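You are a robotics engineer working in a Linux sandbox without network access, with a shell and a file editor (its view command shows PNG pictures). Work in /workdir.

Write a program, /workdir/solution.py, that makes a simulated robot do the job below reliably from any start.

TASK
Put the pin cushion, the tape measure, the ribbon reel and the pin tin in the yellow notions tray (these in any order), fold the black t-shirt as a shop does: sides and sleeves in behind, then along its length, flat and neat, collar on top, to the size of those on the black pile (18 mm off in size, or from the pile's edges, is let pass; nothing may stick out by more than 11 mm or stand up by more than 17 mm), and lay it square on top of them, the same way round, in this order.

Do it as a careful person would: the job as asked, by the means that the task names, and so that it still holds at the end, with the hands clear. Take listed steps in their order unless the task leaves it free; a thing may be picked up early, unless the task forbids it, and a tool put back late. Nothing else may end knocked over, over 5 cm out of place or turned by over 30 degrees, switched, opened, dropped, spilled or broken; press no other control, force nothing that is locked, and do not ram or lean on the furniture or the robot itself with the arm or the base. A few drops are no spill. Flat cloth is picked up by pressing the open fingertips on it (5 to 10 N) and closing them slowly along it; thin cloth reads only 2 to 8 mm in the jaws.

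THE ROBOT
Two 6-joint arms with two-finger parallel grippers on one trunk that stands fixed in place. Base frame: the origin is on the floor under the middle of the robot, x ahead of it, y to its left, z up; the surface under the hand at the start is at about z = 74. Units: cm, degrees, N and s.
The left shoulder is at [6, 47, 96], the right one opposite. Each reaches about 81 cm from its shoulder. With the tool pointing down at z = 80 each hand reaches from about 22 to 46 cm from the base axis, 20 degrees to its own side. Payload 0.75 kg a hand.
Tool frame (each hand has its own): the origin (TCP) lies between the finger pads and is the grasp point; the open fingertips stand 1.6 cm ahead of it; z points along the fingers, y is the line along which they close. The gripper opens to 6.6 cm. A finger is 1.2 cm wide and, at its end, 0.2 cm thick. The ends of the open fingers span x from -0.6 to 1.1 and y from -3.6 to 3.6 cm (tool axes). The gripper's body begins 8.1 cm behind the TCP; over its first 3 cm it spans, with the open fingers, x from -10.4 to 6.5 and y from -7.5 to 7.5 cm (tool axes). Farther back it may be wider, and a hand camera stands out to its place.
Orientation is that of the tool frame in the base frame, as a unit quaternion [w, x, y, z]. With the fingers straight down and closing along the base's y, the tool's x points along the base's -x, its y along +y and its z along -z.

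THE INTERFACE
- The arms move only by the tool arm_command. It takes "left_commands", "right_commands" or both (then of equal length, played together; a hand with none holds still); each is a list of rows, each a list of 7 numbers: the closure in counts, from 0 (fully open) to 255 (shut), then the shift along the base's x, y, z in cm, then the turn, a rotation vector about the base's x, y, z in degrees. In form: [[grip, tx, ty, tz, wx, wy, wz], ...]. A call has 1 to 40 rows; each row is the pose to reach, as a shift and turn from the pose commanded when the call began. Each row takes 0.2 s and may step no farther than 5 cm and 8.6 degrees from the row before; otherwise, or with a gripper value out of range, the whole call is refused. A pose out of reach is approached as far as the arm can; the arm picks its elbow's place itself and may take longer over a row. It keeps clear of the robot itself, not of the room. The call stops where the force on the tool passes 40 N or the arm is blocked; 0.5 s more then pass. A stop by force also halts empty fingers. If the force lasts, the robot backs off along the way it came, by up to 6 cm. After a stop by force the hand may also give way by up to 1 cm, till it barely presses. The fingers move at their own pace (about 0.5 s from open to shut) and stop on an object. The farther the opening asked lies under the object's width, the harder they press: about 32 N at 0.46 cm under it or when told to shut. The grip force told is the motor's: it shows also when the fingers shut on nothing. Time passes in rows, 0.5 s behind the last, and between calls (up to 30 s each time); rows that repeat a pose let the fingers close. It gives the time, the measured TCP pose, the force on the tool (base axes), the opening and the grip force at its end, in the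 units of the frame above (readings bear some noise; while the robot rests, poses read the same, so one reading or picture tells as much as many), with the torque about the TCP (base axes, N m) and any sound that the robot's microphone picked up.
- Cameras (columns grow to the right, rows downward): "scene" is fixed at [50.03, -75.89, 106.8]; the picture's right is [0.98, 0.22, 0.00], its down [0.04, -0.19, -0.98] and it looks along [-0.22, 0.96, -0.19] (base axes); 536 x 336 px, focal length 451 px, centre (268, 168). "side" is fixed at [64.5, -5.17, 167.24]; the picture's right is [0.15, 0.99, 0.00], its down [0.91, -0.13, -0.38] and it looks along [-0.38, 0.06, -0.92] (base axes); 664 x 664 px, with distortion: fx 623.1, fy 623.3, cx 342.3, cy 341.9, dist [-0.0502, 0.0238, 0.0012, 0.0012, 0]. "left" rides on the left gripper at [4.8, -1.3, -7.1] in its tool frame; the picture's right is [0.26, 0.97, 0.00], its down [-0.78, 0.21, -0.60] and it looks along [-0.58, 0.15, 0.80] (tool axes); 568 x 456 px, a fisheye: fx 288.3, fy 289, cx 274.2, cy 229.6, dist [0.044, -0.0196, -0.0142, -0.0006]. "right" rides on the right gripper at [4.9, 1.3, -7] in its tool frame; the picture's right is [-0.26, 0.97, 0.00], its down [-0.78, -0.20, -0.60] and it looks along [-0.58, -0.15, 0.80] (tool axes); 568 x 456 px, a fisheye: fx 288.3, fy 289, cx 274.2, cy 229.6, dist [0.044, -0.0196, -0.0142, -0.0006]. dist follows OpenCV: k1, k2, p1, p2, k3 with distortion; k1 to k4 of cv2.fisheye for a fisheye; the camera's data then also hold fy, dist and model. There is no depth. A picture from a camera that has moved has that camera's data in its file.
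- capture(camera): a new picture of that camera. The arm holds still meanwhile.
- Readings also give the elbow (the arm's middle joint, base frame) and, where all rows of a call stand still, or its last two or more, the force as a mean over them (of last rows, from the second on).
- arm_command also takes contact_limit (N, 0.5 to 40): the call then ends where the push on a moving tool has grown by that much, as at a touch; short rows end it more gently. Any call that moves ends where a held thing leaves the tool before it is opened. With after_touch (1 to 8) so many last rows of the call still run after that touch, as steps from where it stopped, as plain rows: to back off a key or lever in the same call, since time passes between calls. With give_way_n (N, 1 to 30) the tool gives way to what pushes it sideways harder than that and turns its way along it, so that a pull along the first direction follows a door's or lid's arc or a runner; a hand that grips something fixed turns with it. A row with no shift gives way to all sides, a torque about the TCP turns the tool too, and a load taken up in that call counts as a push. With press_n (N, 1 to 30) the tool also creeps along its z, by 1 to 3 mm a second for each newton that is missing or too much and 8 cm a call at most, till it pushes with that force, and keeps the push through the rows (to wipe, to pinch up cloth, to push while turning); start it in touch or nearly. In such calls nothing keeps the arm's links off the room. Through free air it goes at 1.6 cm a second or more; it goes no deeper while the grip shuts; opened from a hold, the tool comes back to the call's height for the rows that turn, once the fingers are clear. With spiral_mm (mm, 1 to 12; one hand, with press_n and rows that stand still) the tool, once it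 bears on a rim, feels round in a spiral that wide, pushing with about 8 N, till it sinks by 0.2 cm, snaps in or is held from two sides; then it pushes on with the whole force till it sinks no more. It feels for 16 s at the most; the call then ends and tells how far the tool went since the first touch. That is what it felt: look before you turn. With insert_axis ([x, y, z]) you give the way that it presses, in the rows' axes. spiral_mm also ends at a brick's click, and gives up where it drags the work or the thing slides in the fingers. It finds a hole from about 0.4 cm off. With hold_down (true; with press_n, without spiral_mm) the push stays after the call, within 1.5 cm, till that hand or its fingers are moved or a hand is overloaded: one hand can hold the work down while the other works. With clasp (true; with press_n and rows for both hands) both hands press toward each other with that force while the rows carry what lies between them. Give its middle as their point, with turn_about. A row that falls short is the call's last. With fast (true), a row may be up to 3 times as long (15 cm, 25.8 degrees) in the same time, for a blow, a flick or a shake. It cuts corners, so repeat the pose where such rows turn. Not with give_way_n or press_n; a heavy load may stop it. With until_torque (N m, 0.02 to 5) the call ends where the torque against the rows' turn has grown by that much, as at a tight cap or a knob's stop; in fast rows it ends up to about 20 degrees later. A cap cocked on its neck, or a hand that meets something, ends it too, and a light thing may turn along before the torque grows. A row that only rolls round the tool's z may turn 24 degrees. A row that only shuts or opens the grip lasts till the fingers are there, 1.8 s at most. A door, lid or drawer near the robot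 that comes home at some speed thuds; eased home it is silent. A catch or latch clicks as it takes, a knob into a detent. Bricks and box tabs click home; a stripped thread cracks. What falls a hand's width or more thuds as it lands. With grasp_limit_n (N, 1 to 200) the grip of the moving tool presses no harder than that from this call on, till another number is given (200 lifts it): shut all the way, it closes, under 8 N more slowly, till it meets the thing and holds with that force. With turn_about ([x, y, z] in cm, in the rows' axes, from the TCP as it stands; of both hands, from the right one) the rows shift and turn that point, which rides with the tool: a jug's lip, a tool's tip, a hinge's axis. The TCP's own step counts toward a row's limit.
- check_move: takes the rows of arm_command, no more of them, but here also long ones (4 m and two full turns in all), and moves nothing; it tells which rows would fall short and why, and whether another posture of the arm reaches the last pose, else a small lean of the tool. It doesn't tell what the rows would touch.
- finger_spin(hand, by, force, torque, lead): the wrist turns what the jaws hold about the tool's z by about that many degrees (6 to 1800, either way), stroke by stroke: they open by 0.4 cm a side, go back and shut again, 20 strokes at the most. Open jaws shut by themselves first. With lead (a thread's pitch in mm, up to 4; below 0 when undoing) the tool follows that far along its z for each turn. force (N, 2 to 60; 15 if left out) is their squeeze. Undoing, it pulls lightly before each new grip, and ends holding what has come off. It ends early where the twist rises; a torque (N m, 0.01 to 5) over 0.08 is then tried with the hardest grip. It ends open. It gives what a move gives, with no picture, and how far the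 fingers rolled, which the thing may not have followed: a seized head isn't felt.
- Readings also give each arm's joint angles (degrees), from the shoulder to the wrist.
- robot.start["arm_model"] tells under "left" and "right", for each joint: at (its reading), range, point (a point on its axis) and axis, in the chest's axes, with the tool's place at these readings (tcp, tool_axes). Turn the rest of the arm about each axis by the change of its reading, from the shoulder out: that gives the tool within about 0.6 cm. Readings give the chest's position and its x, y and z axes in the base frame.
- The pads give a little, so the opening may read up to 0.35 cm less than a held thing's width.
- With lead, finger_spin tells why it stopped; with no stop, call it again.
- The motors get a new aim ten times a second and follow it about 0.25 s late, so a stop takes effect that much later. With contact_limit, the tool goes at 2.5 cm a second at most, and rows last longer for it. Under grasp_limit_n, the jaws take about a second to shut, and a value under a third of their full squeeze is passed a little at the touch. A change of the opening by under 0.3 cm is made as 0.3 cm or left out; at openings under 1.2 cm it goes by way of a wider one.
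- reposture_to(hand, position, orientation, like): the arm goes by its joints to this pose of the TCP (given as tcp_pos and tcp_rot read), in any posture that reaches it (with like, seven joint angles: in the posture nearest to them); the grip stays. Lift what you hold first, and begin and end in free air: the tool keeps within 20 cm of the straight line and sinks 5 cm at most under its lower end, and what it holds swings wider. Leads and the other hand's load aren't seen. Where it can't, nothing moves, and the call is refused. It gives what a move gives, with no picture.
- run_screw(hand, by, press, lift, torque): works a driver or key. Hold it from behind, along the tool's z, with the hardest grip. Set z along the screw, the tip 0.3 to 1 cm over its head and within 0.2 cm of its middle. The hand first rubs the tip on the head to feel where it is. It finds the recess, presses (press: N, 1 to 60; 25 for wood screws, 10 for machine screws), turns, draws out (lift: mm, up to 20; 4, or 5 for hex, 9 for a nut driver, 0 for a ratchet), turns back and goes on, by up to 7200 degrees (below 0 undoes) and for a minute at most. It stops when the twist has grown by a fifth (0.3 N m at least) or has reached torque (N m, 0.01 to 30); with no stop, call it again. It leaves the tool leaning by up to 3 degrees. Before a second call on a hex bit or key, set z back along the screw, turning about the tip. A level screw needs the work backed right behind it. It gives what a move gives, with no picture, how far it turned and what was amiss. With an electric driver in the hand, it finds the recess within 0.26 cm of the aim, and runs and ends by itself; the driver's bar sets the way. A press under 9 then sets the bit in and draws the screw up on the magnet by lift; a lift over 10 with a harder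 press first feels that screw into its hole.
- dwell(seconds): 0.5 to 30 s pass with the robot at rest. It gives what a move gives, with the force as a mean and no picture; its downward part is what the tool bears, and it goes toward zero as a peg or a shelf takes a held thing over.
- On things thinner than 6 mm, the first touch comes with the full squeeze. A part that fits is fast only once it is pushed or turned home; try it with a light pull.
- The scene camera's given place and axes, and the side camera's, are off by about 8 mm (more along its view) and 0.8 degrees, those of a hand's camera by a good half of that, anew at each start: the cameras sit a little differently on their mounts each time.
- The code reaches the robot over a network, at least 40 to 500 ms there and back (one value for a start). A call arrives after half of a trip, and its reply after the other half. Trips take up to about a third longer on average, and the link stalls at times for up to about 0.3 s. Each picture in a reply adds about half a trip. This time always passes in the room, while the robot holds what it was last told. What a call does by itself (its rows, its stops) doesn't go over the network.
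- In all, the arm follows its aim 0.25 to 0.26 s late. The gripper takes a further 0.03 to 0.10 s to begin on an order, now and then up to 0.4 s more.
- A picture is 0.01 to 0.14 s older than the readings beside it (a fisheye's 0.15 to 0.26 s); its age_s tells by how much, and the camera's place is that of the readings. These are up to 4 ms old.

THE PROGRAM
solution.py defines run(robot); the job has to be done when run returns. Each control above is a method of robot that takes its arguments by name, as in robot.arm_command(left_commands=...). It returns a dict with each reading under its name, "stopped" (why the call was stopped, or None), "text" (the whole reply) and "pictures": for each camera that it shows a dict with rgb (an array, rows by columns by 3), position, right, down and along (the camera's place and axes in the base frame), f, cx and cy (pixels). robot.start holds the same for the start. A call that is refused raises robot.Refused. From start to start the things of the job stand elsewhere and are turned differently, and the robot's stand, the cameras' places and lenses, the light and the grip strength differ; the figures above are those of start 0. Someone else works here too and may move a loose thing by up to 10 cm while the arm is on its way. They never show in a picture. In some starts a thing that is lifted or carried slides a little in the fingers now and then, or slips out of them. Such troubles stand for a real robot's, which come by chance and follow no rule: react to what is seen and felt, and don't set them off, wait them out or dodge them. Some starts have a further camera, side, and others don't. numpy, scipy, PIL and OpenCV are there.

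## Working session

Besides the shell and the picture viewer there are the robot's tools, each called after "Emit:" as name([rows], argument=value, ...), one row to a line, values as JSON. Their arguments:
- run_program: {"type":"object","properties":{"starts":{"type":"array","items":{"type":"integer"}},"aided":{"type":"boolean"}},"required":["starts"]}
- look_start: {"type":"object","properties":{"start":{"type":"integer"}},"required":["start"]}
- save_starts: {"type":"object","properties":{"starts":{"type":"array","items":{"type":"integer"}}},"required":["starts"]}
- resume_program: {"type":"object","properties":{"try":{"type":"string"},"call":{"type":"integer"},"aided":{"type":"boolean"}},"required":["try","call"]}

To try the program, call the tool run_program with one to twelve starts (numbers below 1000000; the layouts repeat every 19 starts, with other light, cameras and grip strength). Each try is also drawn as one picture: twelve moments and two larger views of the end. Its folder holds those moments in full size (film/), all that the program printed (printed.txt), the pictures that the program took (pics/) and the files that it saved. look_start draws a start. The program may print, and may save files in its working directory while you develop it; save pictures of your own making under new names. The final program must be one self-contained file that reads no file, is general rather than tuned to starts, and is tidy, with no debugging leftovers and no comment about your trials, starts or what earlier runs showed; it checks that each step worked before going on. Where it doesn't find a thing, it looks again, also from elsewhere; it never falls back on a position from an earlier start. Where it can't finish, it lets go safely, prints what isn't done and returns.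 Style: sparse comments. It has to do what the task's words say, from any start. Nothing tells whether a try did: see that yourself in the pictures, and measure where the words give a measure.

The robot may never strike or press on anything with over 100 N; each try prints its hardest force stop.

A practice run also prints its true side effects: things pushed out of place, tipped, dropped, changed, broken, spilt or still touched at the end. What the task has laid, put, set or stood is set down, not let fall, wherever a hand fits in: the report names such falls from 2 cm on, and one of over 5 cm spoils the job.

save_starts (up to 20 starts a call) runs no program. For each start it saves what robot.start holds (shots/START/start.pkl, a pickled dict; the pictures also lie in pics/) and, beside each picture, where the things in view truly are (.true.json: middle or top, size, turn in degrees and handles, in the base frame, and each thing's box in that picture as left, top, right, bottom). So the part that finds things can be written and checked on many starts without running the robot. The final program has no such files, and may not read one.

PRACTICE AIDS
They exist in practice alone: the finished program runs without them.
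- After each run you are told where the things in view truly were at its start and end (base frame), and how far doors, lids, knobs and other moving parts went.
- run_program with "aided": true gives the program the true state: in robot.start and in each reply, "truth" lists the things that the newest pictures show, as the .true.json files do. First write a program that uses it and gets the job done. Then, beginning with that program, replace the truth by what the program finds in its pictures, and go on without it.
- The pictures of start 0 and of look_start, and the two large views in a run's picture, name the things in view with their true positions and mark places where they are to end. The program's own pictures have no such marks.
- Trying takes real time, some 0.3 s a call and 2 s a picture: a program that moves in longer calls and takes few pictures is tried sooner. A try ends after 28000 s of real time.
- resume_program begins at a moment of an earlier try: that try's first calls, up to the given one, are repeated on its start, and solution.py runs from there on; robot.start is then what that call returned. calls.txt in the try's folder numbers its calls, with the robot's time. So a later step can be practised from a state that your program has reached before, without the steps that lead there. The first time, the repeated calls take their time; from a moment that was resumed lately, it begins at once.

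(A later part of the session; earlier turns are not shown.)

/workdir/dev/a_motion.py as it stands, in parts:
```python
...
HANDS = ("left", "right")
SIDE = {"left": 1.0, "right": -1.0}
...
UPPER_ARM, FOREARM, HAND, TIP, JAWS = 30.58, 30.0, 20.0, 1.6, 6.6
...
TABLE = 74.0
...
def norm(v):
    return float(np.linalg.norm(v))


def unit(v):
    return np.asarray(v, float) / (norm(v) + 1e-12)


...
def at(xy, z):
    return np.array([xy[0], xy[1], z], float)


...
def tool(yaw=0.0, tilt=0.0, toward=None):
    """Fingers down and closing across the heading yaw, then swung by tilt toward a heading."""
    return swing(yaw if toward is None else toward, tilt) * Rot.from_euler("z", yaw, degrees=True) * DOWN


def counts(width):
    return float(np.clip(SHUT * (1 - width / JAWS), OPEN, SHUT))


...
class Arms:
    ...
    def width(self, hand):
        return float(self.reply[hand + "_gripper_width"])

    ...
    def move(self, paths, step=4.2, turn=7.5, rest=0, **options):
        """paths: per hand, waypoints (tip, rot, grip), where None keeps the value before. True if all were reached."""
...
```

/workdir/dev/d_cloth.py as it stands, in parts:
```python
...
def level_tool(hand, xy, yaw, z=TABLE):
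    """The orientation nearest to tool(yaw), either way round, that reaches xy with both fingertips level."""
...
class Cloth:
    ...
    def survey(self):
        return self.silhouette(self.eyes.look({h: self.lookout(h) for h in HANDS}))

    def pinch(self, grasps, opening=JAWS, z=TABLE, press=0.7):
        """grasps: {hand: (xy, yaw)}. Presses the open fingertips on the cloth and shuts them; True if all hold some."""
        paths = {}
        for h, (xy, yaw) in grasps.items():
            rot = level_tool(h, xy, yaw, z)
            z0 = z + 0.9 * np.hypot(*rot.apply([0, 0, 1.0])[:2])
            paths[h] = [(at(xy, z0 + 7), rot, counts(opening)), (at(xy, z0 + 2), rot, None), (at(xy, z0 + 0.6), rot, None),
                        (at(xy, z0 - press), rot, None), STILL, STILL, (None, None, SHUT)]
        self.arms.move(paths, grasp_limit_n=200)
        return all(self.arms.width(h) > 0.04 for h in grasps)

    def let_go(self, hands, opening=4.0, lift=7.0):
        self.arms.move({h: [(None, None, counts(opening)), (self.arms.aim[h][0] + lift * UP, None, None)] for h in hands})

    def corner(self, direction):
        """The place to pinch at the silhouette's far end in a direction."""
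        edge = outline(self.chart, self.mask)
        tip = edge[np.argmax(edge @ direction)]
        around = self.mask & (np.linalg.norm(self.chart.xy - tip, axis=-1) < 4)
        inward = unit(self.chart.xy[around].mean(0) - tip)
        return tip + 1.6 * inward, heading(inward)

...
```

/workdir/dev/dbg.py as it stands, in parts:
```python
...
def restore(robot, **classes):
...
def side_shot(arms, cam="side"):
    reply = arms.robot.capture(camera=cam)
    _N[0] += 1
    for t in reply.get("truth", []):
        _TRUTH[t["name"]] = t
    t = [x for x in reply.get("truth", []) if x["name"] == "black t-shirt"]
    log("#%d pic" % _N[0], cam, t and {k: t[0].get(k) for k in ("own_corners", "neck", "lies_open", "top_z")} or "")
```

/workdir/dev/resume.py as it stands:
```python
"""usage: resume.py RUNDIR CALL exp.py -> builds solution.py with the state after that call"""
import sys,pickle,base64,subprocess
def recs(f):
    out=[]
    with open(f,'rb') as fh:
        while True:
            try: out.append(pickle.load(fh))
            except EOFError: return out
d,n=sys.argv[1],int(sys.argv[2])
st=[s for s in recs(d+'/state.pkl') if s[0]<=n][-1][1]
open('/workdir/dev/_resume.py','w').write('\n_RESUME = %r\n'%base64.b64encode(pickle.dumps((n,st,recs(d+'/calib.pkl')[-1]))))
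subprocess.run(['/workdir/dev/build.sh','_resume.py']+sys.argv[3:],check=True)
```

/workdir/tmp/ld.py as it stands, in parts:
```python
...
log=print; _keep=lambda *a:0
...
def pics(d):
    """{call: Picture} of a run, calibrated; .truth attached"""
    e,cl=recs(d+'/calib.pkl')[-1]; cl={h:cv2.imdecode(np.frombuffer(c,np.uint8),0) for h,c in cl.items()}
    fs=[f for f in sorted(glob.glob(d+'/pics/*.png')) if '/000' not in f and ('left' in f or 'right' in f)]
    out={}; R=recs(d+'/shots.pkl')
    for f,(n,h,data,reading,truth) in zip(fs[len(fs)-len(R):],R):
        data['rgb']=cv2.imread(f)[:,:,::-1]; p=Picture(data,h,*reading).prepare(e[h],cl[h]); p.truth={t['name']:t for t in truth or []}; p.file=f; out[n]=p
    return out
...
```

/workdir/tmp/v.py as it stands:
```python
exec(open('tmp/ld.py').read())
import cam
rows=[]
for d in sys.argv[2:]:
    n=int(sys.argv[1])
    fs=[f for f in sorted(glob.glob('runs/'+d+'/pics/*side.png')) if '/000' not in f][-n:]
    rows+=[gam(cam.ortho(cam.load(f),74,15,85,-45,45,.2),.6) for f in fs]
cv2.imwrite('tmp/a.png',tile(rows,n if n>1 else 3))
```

View /workdir/tmp/a.png

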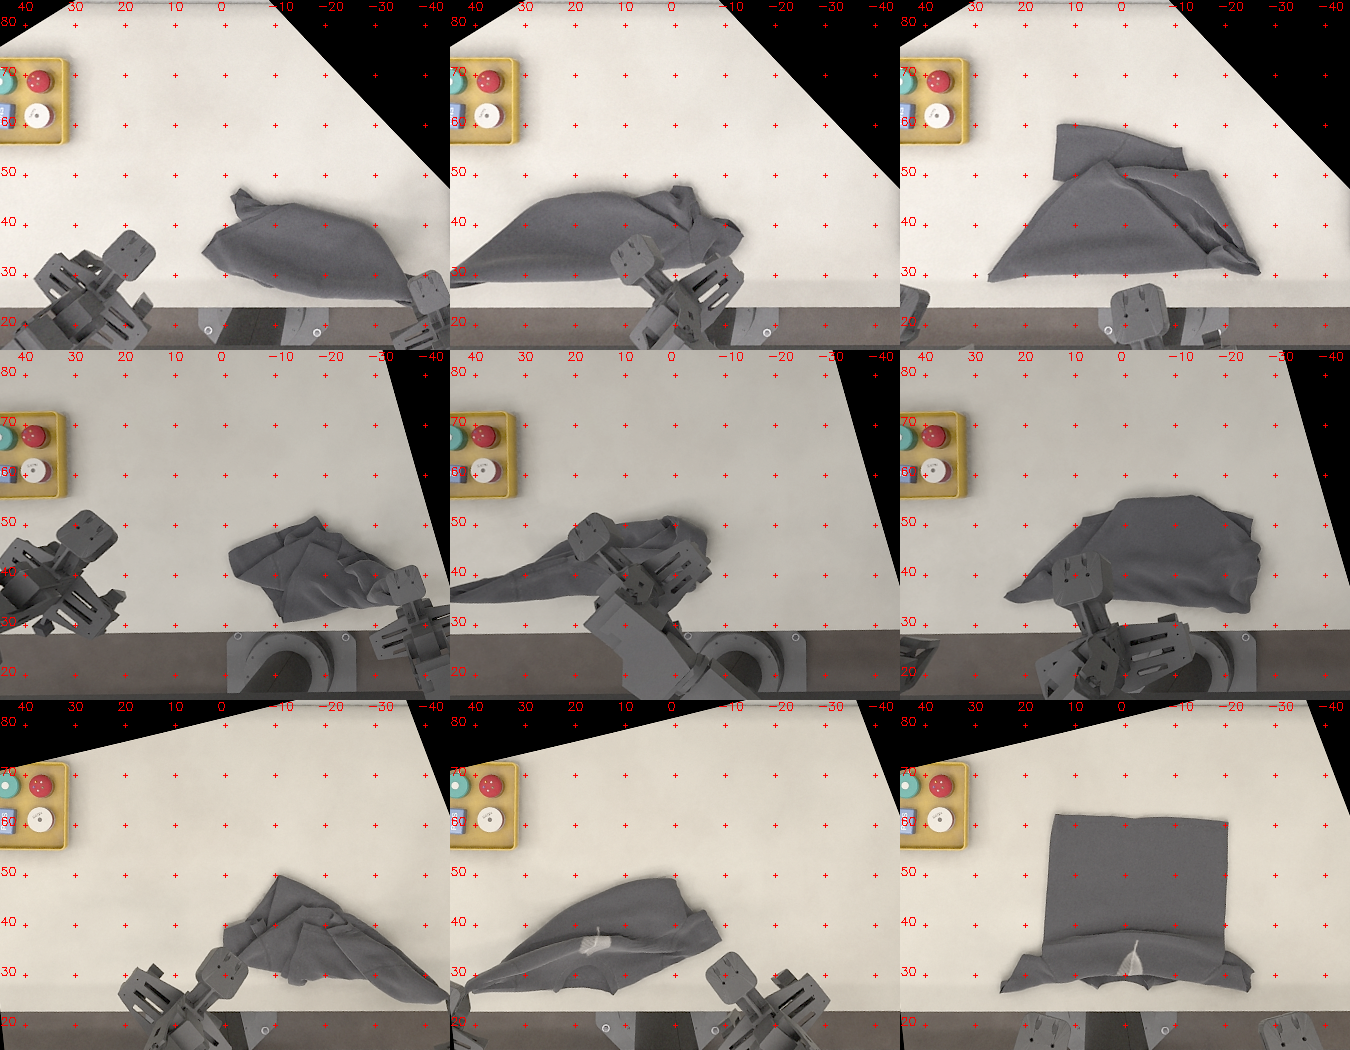

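```bash
cd /workdir
python - <<'E'
s=open('/workdir/dev/d_cloth.py').read()
old=s[s.index("    def pinch(self"):s.index("    def let_go")]
new='''    def pinch(self, grasps, opening=JAWS, z=TABLE, press=0.25):
        """grasps: {hand: (xy, yaw)}. Presses the open fingertips on the cloth and shuts them; True if all hold some."""
        down, shut = {}, {}
        for h, (xy, yaw) in grasps.items():
            rot = level_tool(h, xy, yaw, z)
            z0 = z + 0.9 * np.hypot(*rot.apply([0, 0, 1.0])[:2])
            down[h] = [(at(xy, z0 + 7), rot, counts(opening)), (at(xy, z0 + 2), rot, None), (at(xy, z0 + 0.6), rot, None),
                       (at(xy, z0 - press), rot, None)]
            shut[h] = [(at(xy, z0 - press - 0.03 * s), None, counts(opening * (1 - s))) for s in (0.2, 0.4, 0.6, 0.8, 1)]
        self.arms.move(down)
        self.arms.move(shut, rest=1, grasp_limit_n=200)
        return all(self.arms.width(h) > 0.04 for h in grasps)

'''
open('/workdir/dev/d_cloth.py','w').write(s.replace(old,new))
E
cat > dev/exp5.py <<'E'


def run(robot):
    S = restore(robot)
    c, arms = S["cloth"], S["arms"]
    c.survey()
    g = {h: c.corner(unit([1, s])) for h, s in SIDE.items()}
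    log(g)
    c.pinch({h: (g[h][0], -20 * s) for h, s in SIDE.items()}, opening=5)
    span = norm(g["left"][0] - g["right"][0])
    def both(x, z, tilt):
        return {h: ((x, s * span / 2, z), tool(-20 * s, tilt), None) for h, s in SIDE.items()}
    x0 = 32
    ws = [{h: (at(arms.aim[h][0], 84), None, None) for h in HANDS}, both(52, 123, 50), both(60, 123, 60), both(60, 116, 50), both(x0 + 6, 82, 35), both(x0, 75.5, 35)]
    arms.move({h: [w[h] for w in ws] for h in HANDS})
    side_shot(arms)
    c.let_go(HANDS)
    c.survey()
    side_shot(arms)
E
python dev/resume.py runs/009_start12 93 exp5.py
```

```text
(no output)
```

Emit:
resume_program(try="009_start12", call=93, aided=true)

```text
start 12: the program ran to its end; ended at 190 s after 12 calls; force stops 2, the hardest at 40 N; side effects: none; picture: runs/010_start12/film.png
truly, at the start (base frame, cm): pin cushion middle [39.6, 26.7, 75.6], turned -80.0 degrees; yellow notions tray top [58.1, 24.5, 74.4], turned 63.0 degrees; tape measure middle [30.6, 8.0, 75.0], turned -65.0 degrees; ribbon reel middle [33.3, 19.4, 75.1], turned -96.0 degrees; pin tin middle [41.5, 5.8, 75.0], turned -82.0 degrees; black t-shirt middle [51.2, -27.8, 77.0], its own corners (two of the hem, then the upper outer ends) [[43.7, -25.1, 74.2], [49.9, -30.5, 74.4], [49.3, -36.2, 74.1], [46.5, -18.4, 74.1]], the middle of its top edge [60.9, -31.1, 74.9], 18% lying open; notions tray middle [58.1, 24.5, 75.5], turned -117.0 degrees
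truly, at the end (base frame, cm): pin cushion middle [68.4, 35.8, 76.0], turned -39.0 degrees; yellow notions tray top [64.6, 39.2, 74.4], turned 89.0 degrees; tape measure middle [68.7, 42.5, 75.4], turned -11.0 degrees; ribbon reel middle [61.9, 35.8, 75.5], turned -61.0 degrees; pin tin middle [61.6, 42.7, 75.4], turned -4.0 degrees; black t-shirt middle [50.2, 1.1, 74.9], its own corners (two of the hem, then the upper outer ends) [[32.8, -15.6, 74.5], [33.1, 16.2, 75.7], [63.0, 15.6, 74.1], [63.9, -18.0, 76.4]], the middle of its top edge [54.3, 1.0, 74.2], 64% lying open
```

```bash
cd /workdir; ls dev tmp runs | head -100; cat runs/010_start12/log.txt
```

```text
dev:
_resume.py
a_motion.py
b_vision.py
base0.py
build.sh
c_notions.py
cal.py
cal2.py
cal3.py
cal4.py
cal5.py
cam.py
d_cloth.py
dbg.py
exp1.py
exp2.py
exp3.py
exp4.py
exp5.py
old_motion.py
resume.py
tex.py

runs:
003_start9
004_start0
005_start0
005_start10
005_start2
006_start1003
006_start1004
006_start101
006_start123456
006_start13
006_start15
006_start16
006_start2
006_start21
006_start6
006_start9
006_start999998
007_start0
007_start12
007_start3
007_start8
008_start1
008_start12
008_start15
008_start4
009_start1
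009_start12
009_start4
010_start12

tmp:
a.png
cov.py
fr.py
fr2.py
ld.py
m.png
m0.pkl
m12.pkl
m2.png
m3.pkl
m8.pkl
t.py
v.py
[ 464] #94 t=166.4 l 3 to [33.0, 14.0, 112.0] tilt 0 err [0.4, -0.2, -0.2] F [-3, 3, -3] w 6.57   
[ 464] #94 t=166.4 r 3 to [33.0, -14.0, 112.0] tilt 0 err [0.4, -0.3, -0.5] F [-3, -2, -1] w 6.59   
[ 466] #95 pic left {'own_corners': [[61.5, -20.7, 74.2], [63.1, 13.6, 74.9], [30.0, 24.2, 74.8], [32.0, -24.3, 75.1]], 'neck': [30.0, 0.3, 74.2], 'lies_open': 0.68, 'top_z': 78.0}
[ 467] #96 pic right {'own_corners': [[61.5, -20.7, 74.2], [63.1, 13.6, 74.9], [30.0, 24.2, 74.8], [32.0, -24.3, 75.1]], 'neck': [30.0, 0.3, 74.2], 'lies_open': 0.68, 'top_z': 78.0}
[ 468] {'left': [[61.95, 12.92], -150.92], 'right': [[60.67, -18.52], 137.6]}
[ 473] #97 t=170.6 l 15 to [62.0, 12.9, 74.1] tilt 24 err [0.5, -0.2, 0.5] F [-4, 3, 7] w 4.96   
[ 473] #97 t=170.6 r 15 to [60.7, -18.5, 73.9] tilt 11 err [0.4, -0.3, 0.6] F [-4, -2, 8] w 5.0   
[ 507] #98 t=177.7 l 6 to [62.0, 12.9, 74.1] tilt 24 err [0.4, -0.7, 0.5] F [-3, 1, 6] w 0.31 {'grasp_limit_n': 200}  
[ 507] #98 t=177.7 r 6 to [60.7, -18.5, 73.9] tilt 11 err [0.4, 0.3, 0.6] F [-4, -1, 9] w 0.36 {'grasp_limit_n': 200}  
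[ 544] #99 t=184.8 l 32 to [32.0, 15.7, 75.5] tilt 34 err [0.4, -0.3, -0.2] F [1, 0, 1] w 0.31   
[ 544] #99 t=184.8 r 32 to [32.0, -15.7, 75.5] tilt 34 err [0.2, -0.1, -0.4] F [0, 2, 1] w 0.34   
[ 547] #100 pic side {'own_corners': [[32.7, -16.0, 74.9], [32.4, 15.2, 75.8], [63.0, 15.6, 74.1], [64.2, -18.1, 76.3]], 'neck': [54.3, 1.0, 74.2], 'lies_open': 0.64, 'top_z': 78.4}
[ 554] #101 t=186.6 l 3 to [32.0, 15.7, 82.5] tilt 34 err [0.3, -0.1, -0.1] F [0, 1, -2] w 4.0   
[ 554] #101 t=186.6 r 3 to [32.0, -15.7, 82.5] tilt 34 err [0.2, -0.1, -0.1] F [0, 1, -2] w 4.05   
[ 556] #102 t=189.3 l 10 to [33.0, 14.0, 112.0] tilt 0 err [0.2, -0.3, -0.3] F [-2, 4, -3] w 6.59   
[ 556] #102 t=189.3 r 10 to [33.0, -14.0, 112.0] tilt 0 err [0.1, -0.1, -0.4] F [-3, -3, -3] w 6.59   
[ 558] #103 pic left {'own_corners': [[32.8, -15.6, 74.5], [33.1, 16.2, 75.7], [63.0, 15.6, 74.1], [63.9, -18.0, 76.4]], 'neck': [54.3, 1.0, 74.2], 'lies_open': 0.64, 'top_z': 78.5}
[ 559] #104 pic right {'own_corners': [[32.8, -15.6, 74.5], [33.1, 16.2, 75.7], [63.0, 15.6, 74.1], [63.9, -18.0, 76.4]], 'neck': [54.3, 1.0, 74.2], 'lies_open': 0.64, 'top_z': 78.5}
[ 561] #105 pic side {'own_corners': [[32.8, -15.6, 74.5], [33.1, 16.2, 75.7], [63.0, 15.6, 74.1], [63.9, -18.0, 76.4]], 'neck': [54.3, 1.0, 74.2], 'lies_open': 0.64, 'top_z': 78.5}
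```

```bash
cd /workdir; cat dev/a_motion.py; cat dev/d_cloth.py; cat dev/exp5.py; cat dev/dbg.py
```

```text
"""Clears the notions into their tray, folds the black t-shirt and lays it on the pile.

Poses are those of the fingertips, in the base frame, in cm and degrees.
"""
from itertools import combinations

import cv2
import numpy as np
from scipy import ndimage
from scipy.optimize import least_squares
from scipy.spatial.transform import Rotation as Rot

HANDS = ("left", "right")
SIDE = {"left": 1.0, "right": -1.0}
SHOULDER = {h: np.array([6.0, 47.0 * SIDE[h], 96.0]) for h in HANDS}
UPPER_ARM, FOREARM, HAND, TIP, JAWS = 30.58, 30.0, 20.0, 1.6, 6.6
SOFTNESS = np.array([0, 0.025, 0.009, 0.1, 0.04, 0])
FRICTION = np.array([0.05, 0.8, 0.35, 0.2, 0.2, 0.1])
OPEN, SHUT = 0.0, 255.0
STILL = (None, None, None)
TABLE = 74.0
UP = np.array([0.0, 0.0, 1.0])
DOWN = Rot.from_matrix(np.diag([-1.0, 1.0, -1.0]))


class Trouble(Exception):
    """A step that could not be done."""


# ---------------------------------------------------------------- geometry

def norm(v):
    return float(np.linalg.norm(v))


def unit(v):
    return np.asarray(v, float) / (norm(v) + 1e-12)


def heading(v):
    return float(np.degrees(np.arctan2(v[1], v[0])))


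def along(angle):
    return np.array([np.cos(np.radians(angle)), np.sin(np.radians(angle))])


def turned(points, angle):
    c, s = along(angle)
    return np.asarray(points, float) @ np.array([[c, s], [-s, c]])


def wrap(angle, period=360.0):
    return (angle + period / 2) % period - period / 2


def at(xy, z):
    return np.array([xy[0], xy[1], z], float)


def other(hand):
    return HANDS[1 - HANDS.index(hand)]


def radial(hand, p):
    return heading(np.asarray(p)[:2] - SHOULDER[hand][:2])


def distance(hand, p):
    return norm(np.asarray(p)[:2] - SHOULDER[hand][:2])


def swing(toward, tilt):
    c, s = along(toward)
    return Rot.from_rotvec(np.radians(tilt) * np.array([s, -c, 0.0]))


def tool(yaw=0.0, tilt=0.0, toward=None):
    """Fingers down and closing across the heading yaw, then swung by tilt toward a heading."""
    return swing(yaw if toward is None else toward, tilt) * Rot.from_euler("z", yaw, degrees=True) * DOWN


def counts(width):
    return float(np.clip(SHUT * (1 - width / JAWS), OPEN, SHUT))


# ---------------------------------------------------------------- arms

class Posture:
    """The arm's joints for a fingertip pose; spare is the reach left over."""

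    def __init__(self, hand, tip, rot):
        x, y, z = rot.as_matrix().T
        shoulder, wrist = SHOULDER[hand], tip - (HAND + TIP) * z
        w = wrist - shoulder
        r, d = np.hypot(w[0], w[1]), norm(w)
        lowest = np.radians(81.0)
        if np.arctan2(r, w[2]) > lowest:
            spare = FOREARM - np.hypot(max(r - UPPER_ARM * np.sin(lowest), 0.0), w[2] - UPPER_ARM * np.cos(lowest))
        else:
            spare = UPPER_ARM + FOREARM - d
        self.spare = min(spare, d - 14.0)
        cos = min((UPPER_ARM ** 2 + d * d - FOREARM ** 2) / (2 * UPPER_ARM * d), 1.0)
        upper = np.arctan2(r, w[2]) - np.arccos(cos)
        out, side = np.array([w[0], w[1], 0.0]) / r, np.array([-w[1], w[0], 0.0]) / r
        elbow = shoulder + UPPER_ARM * (np.sin(upper) * out + np.cos(upper) * UP)
        fore = unit(wrist - elbow)
        under = fore[2] * out - (fore @ out) * UP
        twist = np.arctan2(z @ side, z @ under)
        hinge = np.cos(twist) * side - np.sin(twist) * under
        roll = np.arctan2(hinge @ x, hinge @ y)
        bend = np.arccos(fore[2]) - upper
        self.angles = np.degrees([np.arctan2(w[1], w[0]), upper, bend, twist, np.arccos(np.clip(fore @ z, -1, 1)), roll])
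        self.axes = np.array([UP, side, side, fore, hinge, z])
        self.pivots = np.array([shoulder, shoulder, elbow, wrist, wrist, wrist])
        self.tip, self.rot = tip, rot

    def lack(self, margin=1.2):
        """How far the pose lies outside what the arm does with ease."""
        twist, pitch = self.angles[3:5]
        return max(margin - self.spare, 0) + 0.3 * (max(18 - pitch, 0) + max(pitch - 119, 0) + max(abs(twist) - 100, 0))

    def response(self, point):
        """Turn and shift of a point of the hand for one degree of each joint."""
        return np.radians(self.axes.T), np.radians(np.cross(self.axes, point - self.pivots).T)

    def changed(self, by):
        """The fingertip pose after small changes of the joints."""
        turn, shift = self.response(self.tip)
        return self.tip + shift @ by, Rot.from_rotvec(turn @ by) * self.rot

    def sag(self):
        """How far the soft joints give under the hand's weight."""
        lever = self.tip - self.rot.apply([0, 0, 14.0]) - self.pivots
        return SOFTNESS * (np.cross(lever, -UP) * self.axes).sum(1)


def leaning(hand, tip, rot, margin=1.2):
    """The orientation rot, swung toward or away from the shoulder no more than the reach demands."""
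    toward = radial(hand, tip)
    best, least = rot, np.inf
    for tilt in sorted(np.arange(-60.0, 100.0, 1.5), key=abs):
        swung = swing(toward, tilt) * rot
        lack = Posture(hand, tip, swung).lack(margin)
        if lack == 0:
            return swung
        if lack < least:
            best, least = swung, lack
    return best


def between(start, goal, step, turn):
    """Evenly spaced rows from start (left out) to goal, within the given shift and turn."""
    n, turns = 1, {}
    for h, (p, r, _) in goal.items():
        turns[h] = (r * start[h][1].inv()).as_rotvec()
        shift = norm(p - start[h][0]) + TIP * norm(turns[h])
        n = max(n, int(np.ceil(shift / step)), int(np.ceil(np.degrees(norm(turns[h])) / turn)))
    return [{h: (p + s * (goal[h][0] - p), Rot.from_rotvec(s * turns[h]) * r, g + s * (goal[h][2] - g))
             for h, (p, r, g) in start.items()} for s in np.arange(1, n) / n] + [goal]


class Arms:
    """Moves the fingertips through waypoints, allowing for the joints' offsets, sag and friction."""

    def __init__(self, robot):
        self.robot = robot
        self.reply = robot.start
        self.offsets = {h: np.zeros(6) for h in HANDS}
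        self.grip = {h: OPEN for h in HANDS}
        self.aim, self.sent, self.lead = {}, {}, {}
        for h in HANDS:
            self.take_over(h)

    def take_over(self, hand):
        """Goes on from where the hand has got to."""
        posture = Posture(hand, *self.reading(hand))
        self.aim[hand], self.sent[hand] = posture.changed(self.offsets[hand]), posture.changed(-posture.sag())
        self.lead[hand] = np.zeros(6)

    def reading(self, hand):
        w, x, y, z = self.reply[hand + "_tcp_rot"]
        rot = Rot.from_quat([x, y, z, w])
        return np.array(self.reply[hand + "_tcp_pos"], float) + rot.apply([0, 0, TIP]), rot

    def tip(self, hand):
        return Posture(hand, *self.reading(hand)).changed(self.offsets[hand])[0]

    def width(self, hand):
        return float(self.reply[hand + "_gripper_width"])

    def force(self, hand):
        return np.array(self.reply[hand + "_force"], float)

    def move(self, paths, step=4.2, turn=7.5, rest=0, **options):
        """paths: per hand, waypoints (tip, rot, grip), where None keeps the value before. True if all were reached."""
        rows = [{h: (*self.aim[h], self.grip[h]) for h in paths}]
        for i in range(max(map(len, paths.values()))):
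            goal = {}
            for h, path in paths.items():
                point = path[i] if i < len(path) else STILL
                p, r, g = (old if new is None else new for new, old in zip(point, rows[-1][h]))
                p = np.asarray(p, float)
                goal[h] = (p, r if point[0] is None and point[1] is None else leaning(h, p, r), g)
            for row in between(rows[-1], goal, step, turn):
                if row is not goal:
                    row = {h: (p, leaning(h, p, r, 0.6), g) for h, (p, r, g) in row.items()}
                rows += between(rows[-1], row, 4.6, 8.0)
        sent = [{h: (*self.sent[h], self.grip[h]) for h in paths}]
        angles = {h: Posture(h, *self.aim[h]).angles for h in paths}
        for row in rows[1:] + rest * rows[-1:]:
            command = {}
            for h, (p, r, g) in row.items():
                posture = Posture(h, p, r)
                self.lead[h] = np.clip(self.lead[h] + wrap(posture.angles - angles[h]) / 0.3, -1, 1)
                angles[h], self.aim[h] = posture.angles, (p, r)
                command[h] = (*posture.changed(FRICTION * self.lead[h] - posture.sag() - self.offsets[h]), g)
            sent += between(sent[-1], command, 4.95, 8.55)
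        done = all(self.play(sent[first:first + 40], options) for first in range(1, len(sent), 40))
        if not done:
            for h in paths:
                self.take_over(h)
        return done

    def play(self, rows, options):
        commands = {}
        for h in rows[0]:
            p0, r0 = self.sent[h]
            tcp0 = p0 - r0.apply([0, 0, TIP])
            commands[h + "_commands"] = [
                np.r_[g, p - r.apply([0, 0, TIP]) - tcp0, (r * r0.inv()).as_rotvec(degrees=True)].tolist()
                for p, r, g in (row[h] for row in rows)]
        self.reply = self.robot.arm_command(**commands, **options)
        done = not self.reply["stopped"]
        for h, (p, r, self.grip[h]) in rows[-1].items():
            tip, rot = self.reading(h)
            self.sent[h] = p, r
            done &= norm(tip - p) < 4.5 and (rot * r.inv()).magnitude() < np.radians(11)
        return done

    def go(self, hand, tip=None, rot=None, grip=None, **options):
        return self.move({hand: [(tip, rot, grip)]}, **options)

    def reach(self, hand, tip, rot=None, grip=None, within=0.35):
        """Goes to a place and makes up for what is left of the way."""
        done = self.go(hand, tip, rot, grip, step=3.0)
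        miss = tip - self.tip(hand)
        if done and norm(miss) > within:
            done = self.go(hand, tip + np.clip(miss, -1, 1))
        return done


# ---------------------------------------------------------------- handling cloth

PILE_HEIGHT = 6.2
SQUARE = np.array([[1, 1], [1, -1], [-1, -1], [-1, 1]])


def level_tool(hand, xy, yaw, z=TABLE):
    """The orientation nearest to tool(yaw), either way round, that reaches xy with both fingertips level."""
    outward = radial(hand, xy)
    turn = wrap(yaw - outward, 180)
    for share in (1, 0.8, 0.6, 0.4, 0.2, 0):
        for tilt in range(0, 46 if share == 0 else 40, 3):
            rot = tool(outward + share * turn, tilt)
            if Posture(hand, at(xy, z), rot).lack(1.5) == 0:
                return rot
    return tool(outward, 45)


def outline(chart, mask):
    contour = max(cv2.findContours(mask.astype(np.uint8), cv2.RETR_EXTERNAL, cv2.CHAIN_APPROX_NONE)[0], key=len)
    return chart.xy[contour[:, 0, 1], contour[:, 0, 0]]


class Cloth:
    """Sees the shirt on the table, pinches it up and lets it go."""

    def __init__(self, arms, eyes, pictures, near):
        self.arms, self.eyes, self.near = arms, eyes, near
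        self.chart = Chart(near + 0.3, near + 58, -55, 48, 0.3)
        chart = Chart(near + 1, near + 58, -88, 25, 0.4)
        share, count = votes(pictures, chart, TABLE + 1, lambda colour: ~pale(colour) & ~yellow(colour))
        solid = ndimage.binary_fill_holes((share > 0.85) & (count > 1))
        blobs = sorted(chart.blobs(chart.grown(chart.grown(solid, -4), 4), 120)[:2], key=lambda b: chart.y[b].mean())
        if len(blobs) < 2:
            raise Trouble("the shirt and the pile could not be told apart")
        middle, yaw, length, width = chart.box(blobs[0])
        self.pile = middle + turned(SQUARE * [length / 2, width / 2], yaw)
        self.heap = chart.xy[blobs[1]].mean(0)

    def without_pile(self, picture, chart):
        scale = (picture.place[2] - TABLE) / (picture.place[2] - TABLE - PILE_HEIGHT)
        corners = np.vstack([self.pile, picture.place[:2] + scale * (self.pile - picture.place[:2])])
        cells = cv2.convexHull(np.round((corners - chart.origin)[:, ::-1] / chart.cell).astype(np.int32))
        return ~chart.grown(cv2.fillConvexPoly(np.zeros(chart.x.shape, np.uint8), cells, 1), 1.2)

    def silhouette(self, pictures, z=TABLE + 0.3):
        """Sets the shirt's mask on the chart, and the mask of its print."""
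        chart = self.chart
        black, bright = np.zeros((2, *chart.x.shape), bool)
        for p in pictures:
            colour, seen = p.top(chart, z)
            seen &= self.without_pile(p, chart)
            black |= seen & dark(colour)
            bright |= seen & ~dark(colour)
        black &= ~bright
        blobs = chart.blobs(chart.grown(chart.grown(black, -0.4), 0.4), 40)
        if not blobs:
            raise Trouble("the shirt is not to be seen")
        self.mask = blobs[0]
        self.print = chart.grown(chart.grown(self.mask & bright, -0.6), 0.6)
        return self.mask

    def lookout(self, hand):
        return np.array([max(self.near + 9, 33), 14 * SIDE[hand], 112]), tool(-15 * SIDE[hand])

    def survey(self):
        return self.silhouette(self.eyes.look({h: self.lookout(h) for h in HANDS}))

    def pinch(self, grasps, opening=JAWS, z=TABLE, press=0.25):
        """grasps: {hand: (xy, yaw)}. Presses the open fingertips on the cloth and shuts them; True if all hold some."""
        down, shut = {}, {}
        for h, (xy, yaw) in grasps.items():
            rot = level_tool(h, xy, yaw, z)
            z0 = z + 0.9 * np.hypot(*rot.apply([0, 0, 1.0])[:2])
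            down[h] = [(at(xy, z0 + 7), rot, counts(opening)), (at(xy, z0 + 2), rot, None), (at(xy, z0 + 0.6), rot, None),
                       (at(xy, z0 - press), rot, None)]
            shut[h] = [(at(xy, z0 - press - 0.03 * s), None, counts(opening * (1 - s))) for s in (0.2, 0.4, 0.6, 0.8, 1)]
        self.arms.move(down)
        self.arms.move(shut, rest=1, grasp_limit_n=200)
        return all(self.arms.width(h) > 0.04 for h in grasps)

    def let_go(self, hands, opening=4.0, lift=7.0):
        self.arms.move({h: [(None, None, counts(opening)), (self.arms.aim[h][0] + lift * UP, None, None)] for h in hands})

    def corner(self, direction):
        """The place to pinch at the silhouette's far end in a direction."""
        edge = outline(self.chart, self.mask)
        tip = edge[np.argmax(edge @ direction)]
        around = self.mask & (np.linalg.norm(self.chart.xy - tip, axis=-1) < 4)
        inward = unit(self.chart.xy[around].mean(0) - tip)
        return tip + 1.6 * inward, heading(inward)

    def trail(self, hand):
        """Lets the shirt hang from one hand and draws it out over the table; returns where to pinch its lowest point."""
        s, free, arms = SIDE[hand], other(hand), self.arms
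        x = self.near + 18
        top, end = np.array([x, -4 * s, 131]), np.array([x - 9, 36 * s, 90])
        rot = tool(radial(hand, top), 50)
        arms.move({hand: [(arms.aim[hand][0] + 8 * UP, None, None), (top, rot, None), STILL, STILL, (top - 7 * UP, None, None),
                          (end, tool(radial(hand, end), 15), None)],
                   free: [(at(arms.aim[free][0], max(arms.aim[free][0][2], 96)), None, OPEN), ((x - 12, -36 * s, 104), tool(), None),
                          STILL, STILL, STILL, ((x - 4, -9 * s, 101), tool(40 * s), None)]}, rest=2)
        self.silhouette([self.eyes.picture(free)])
        xy, yaw = self.corner(unit(top[:2] - end[:2]))
        return xy, yaw, arms.tip(hand)

    def take_from_heap(self):
        hand = "right" if self.heap[1] < 0 else "left"
        picture = self.eyes.look_at(hand, self.heap, 38, 10 * -SIDE[hand])
        edge = outline(self.chart, self.silhouette([picture]))
        middle = self.chart.xy[self.mask].mean(0)
        edge = edge[np.linalg.norm(edge - SHOULDER[hand][:2], axis=1) < 66]
        tip = edge[np.argmax(np.linalg.norm(edge - middle, axis=1))]
        self.pinch({hand: self.corner(unit(tip - middle))})
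        return hand


def run(robot):
    S = restore(robot)
    c, arms = S["cloth"], S["arms"]
    c.survey()
    g = {h: c.corner(unit([1, s])) for h, s in SIDE.items()}
    log(g)
    c.pinch({h: (g[h][0], -20 * s) for h, s in SIDE.items()}, opening=5)
    span = norm(g["left"][0] - g["right"][0])
    def both(x, z, tilt):
        return {h: ((x, s * span / 2, z), tool(-20 * s, tilt), None) for h, s in SIDE.items()}
    x0 = 32
    ws = [{h: (at(arms.aim[h][0], 84), None, None) for h in HANDS}, both(52, 123, 50), both(60, 123, 60), both(60, 116, 50), both(x0 + 6, 82, 35), both(x0, 75.5, 35)]
    arms.move({h: [w[h] for w in ws] for h in HANDS})
    side_shot(arms)
    c.let_go(HANDS)
    c.survey()
    side_shot(arms)


import time as _time, pickle as _pickle
_T0 = _time.time()
_N = [0]
_DATA = []
_TRUTH = {}
def _fmt(x):
    if isinstance(x, (np.ndarray, float, np.floating)): return np.round(x, 2).tolist()
    if isinstance(x, (tuple, list)): return [_fmt(v) for v in x]
    if isinstance(x, dict): return {k: _fmt(v) for k, v in x.items()}
    return x
def log(*a):
    with open("log.txt", "a") as f:
        print("[%4.0f]" % (_time.time() - _T0), *[_fmt(x) for x in a], file=f)
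def _keep(name, *what):
    with open(name, "ab") as f:
        _pickle.dump(what, f)
_play0 = Arms.play
_STATE = {}
def _snapshot():
    out = {}
    for k, o in _STATE.items():
        out[k] = (type(o).__name__, {a: v for a, v in vars(o).items() if a not in ("robot", "arms", "eyes", "clear", "check", "mask", "print", "pictures", "notions")})
        d = out[k][1]
        if "reply" in d: d["reply"] = {a: v for a, v in d["reply"].items() if a not in ("pictures", "truth", "text", "arm_model")}
        if "chart" in d: c = d["chart"]; d["chart"] = (c.x[0, 0], c.x[-1, 0] + c.cell / 2, c.y[0, 0], c.y[0, -1] + c.cell / 2, c.cell)
    _keep("state.pkl", _N[0], out)
def restore(robot, **classes):
    import base64
    n, state, (e, cl) = _pickle.loads(base64.b64decode(_RESUME))
    _N[0] = n
    _keep("calib.pkl", e, cl)
    for k, (cls, d) in state.items():
        o = _STATE[k] = object.__new__(classes.get(k) or globals()[cls])
        vars(o).update(d)
        if "chart" in d: o.chart = Chart(*d["chart"])
    for k, o in _STATE.items():
        if k != "arms": o.arms = _STATE["arms"]
        if k not in ("arms", "eyes"): o.eyes = _STATE["eyes"]
    _STATE["arms"].robot = robot
    _STATE["eyes"].clear = {h: cv2.imdecode(np.frombuffer(c, np.uint8), 0) for h, c in cl.items()}
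    return _STATE
def begin(robot, cls):
    arms = _STATE["arms"] = Arms(robot)
    eyes = _STATE["eyes"] = Eyes(arms)
    pictures = eyes.calibrate()
    near, left_end = table_edges(pictures)
    notions = _STATE["notions"] = Notions(arms, eyes, pictures, near, left_end)
    cloth = _STATE["cloth"] = cls(arms, eyes, pictures, near)
    log("table", near, left_end, "pile", cloth.pile, "heap", cloth.heap)
    arms.go("right", (30, -40, 108), tool(0))
    notions.clear_away()
    arms.go("left", (32, 34, 104), tool(0))
    log("NOTIONS DONE")
    return _STATE
def _play1(self, rows, options):
    before = dict(self.sent)
    ok = _play0(self, rows, options)
    _N[0] += 1
    for h in rows[-1]:
        p, r = self.aim[h]
        log("#%d t=%.1f" % (_N[0], self.reply["time_s"]), h[0], len(rows), "to", np.round(p, 1), "tilt %d" % np.degrees(np.arccos(min(1, -r.as_matrix()[2, 2]))), "err", np.round(self.tip(h) - p, 1),
            "F", np.round(self.reply[h + "_force"]).astype(int), "w", self.width(h), options or "", self.reply["stopped"] or "", "" if ok else "NOTOK")
    if not ok or "out of reach" in self.reply["text"] or "sound" in self.reply["text"]:
        log("TEXT", [l for l in self.reply["text"].split("\n") if not l.startswith(("left_", "right_", "chest", "time_s", "left j", "right j"))])
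    _keep("moves.pkl", _N[0], before, rows, {k: v for k, v in self.reply.items() if k not in ("pictures", "truth")}, dict(self.sent), dict(self.grip))
    _snapshot()
    return ok
Arms.play = _play1
def _shot1(self, hand):
    reply = self.arms.robot.capture(camera=hand)
    _N[0] += 1
    for t in reply.get("truth", []):
        _TRUTH[t["name"]] = t
    t = [x for x in reply.get("truth", []) if x["name"] == "black t-shirt"]
    log("#%d pic" % _N[0], hand, t and {k: t[0].get(k) for k in ("own_corners", "neck", "lies_open", "top_z")} or "")
    _keep("shots.pkl", _N[0], hand, {k: v for k, v in reply["pictures"][hand].items() if k != "rgb"}, self.arms.reading(hand), reply.get("truth"))
    return Picture(reply["pictures"][hand], hand, *self.arms.reading(hand))
Eyes.shot = _shot1
_fit0 = fit_errors
def fit_errors(pictures, clear):
    e, n = _fit0(pictures, clear)
    log("calib", n, e)
    _keep("calib.pkl", e, {h: cv2.imencode(".png", c)[1].tobytes() for h, c in clear.items()})
    return e, n
def side_shot(arms, cam="side"):
    reply = arms.robot.capture(camera=cam)
    _N[0] += 1
    for t in reply.get("truth", []):
        _TRUTH[t["name"]] = t
    t = [x for x in reply.get("truth", []) if x["name"] == "black t-shirt"]
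    log("#%d pic" % _N[0], cam, t and {k: t[0].get(k) for k in ("own_corners", "neck", "lies_open", "top_z")} or "")
```

```bash
cd /workdir; cat tmp/v.py; cat tmp/ld.py; python tmp/v.py 2 010_start12; ls runs/010_start12 runs/010_start12/film
```

```text
exec(open('tmp/ld.py').read())
import cam
rows=[]
for d in sys.argv[2:]:
    n=int(sys.argv[1])
    fs=[f for f in sorted(glob.glob('runs/'+d+'/pics/*side.png')) if '/000' not in f][-n:]
    rows+=[gam(cam.ortho(cam.load(f),74,15,85,-45,45,.2),.6) for f in fs]
cv2.imwrite('tmp/a.png',tile(rows,n if n>1 else 3))
import sys,glob,pickle,time,os
exec(open('solution.py').read())
log=print; _keep=lambda *a:0
sys.path.insert(0,'dev')
from cam import tile,gam
def recs(f):
    out=[]
    with open(f,'rb') as fh:
        while True:
            try: out.append(pickle.load(fh))
            except EOFError: return out
def pics(d):
    """{call: Picture} of a run, calibrated; .truth attached"""
    e,cl=recs(d+'/calib.pkl')[-1]; cl={h:cv2.imdecode(np.frombuffer(c,np.uint8),0) for h,c in cl.items()}
    fs=[f for f in sorted(glob.glob(d+'/pics/*.png')) if '/000' not in f and ('left' in f or 'right' in f)]
    out={}; R=recs(d+'/shots.pkl')
    for f,(n,h,data,reading,truth) in zip(fs[len(fs)-len(R):],R):
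        data['rgb']=cv2.imread(f)[:,:,::-1]; p=Picture(data,h,*reading).prepare(e[h],cl[h]); p.truth={t['name']:t for t in truth or []}; p.file=f; out[n]=p
    return out
def show(colour,seen=None,g=.6):
    im=(np.clip(colour*.8,0,1)**g*255).astype(np.uint8)
    if seen is not None: im[~seen]=(40,0,60)
    return np.ascontiguousarray(im[::-1,::-1,::-1])
def px(ch,p):
    i=(np.asarray(p)[...,:2]-ch.origin)/ch.cell
    return np.round(np.stack([ch.x.shape[1]-1-i[...,1],ch.x.shape[0]-1-i[...,0]],-1)).astype(int)
def grid(im,ch,step=10):
    for x in range(-100,100,step):
        for y in range(-100,100,step): cv2.drawMarker(im,tuple(px(ch,(x,y)).tolist()),(0,0,255),cv2.MARKER_CROSS,3)
        cv2.putText(im,str(x),(0,int(px(ch,(x,0))[1])),0,.35,(0,0,255)); cv2.putText(im,str(x),(int(px(ch,(0,x))[0])-6,9),0,.35,(0,0,255))
    return im
runs/010_start12:
calib.pkl
calls.txt
film
film.png
log.txt
moves.pkl
pics
printed.txt
shots.pkl
solution.py
state.pkl

runs/010_start12/film:
00_0s.png
01_14s.png
02_35s.png
03_46s.png
04_57s.png
05_69s.png
06_92s.png
07_108s.png
08_122s.png
09_140s.png
10_171s.png
11_190s.png
```

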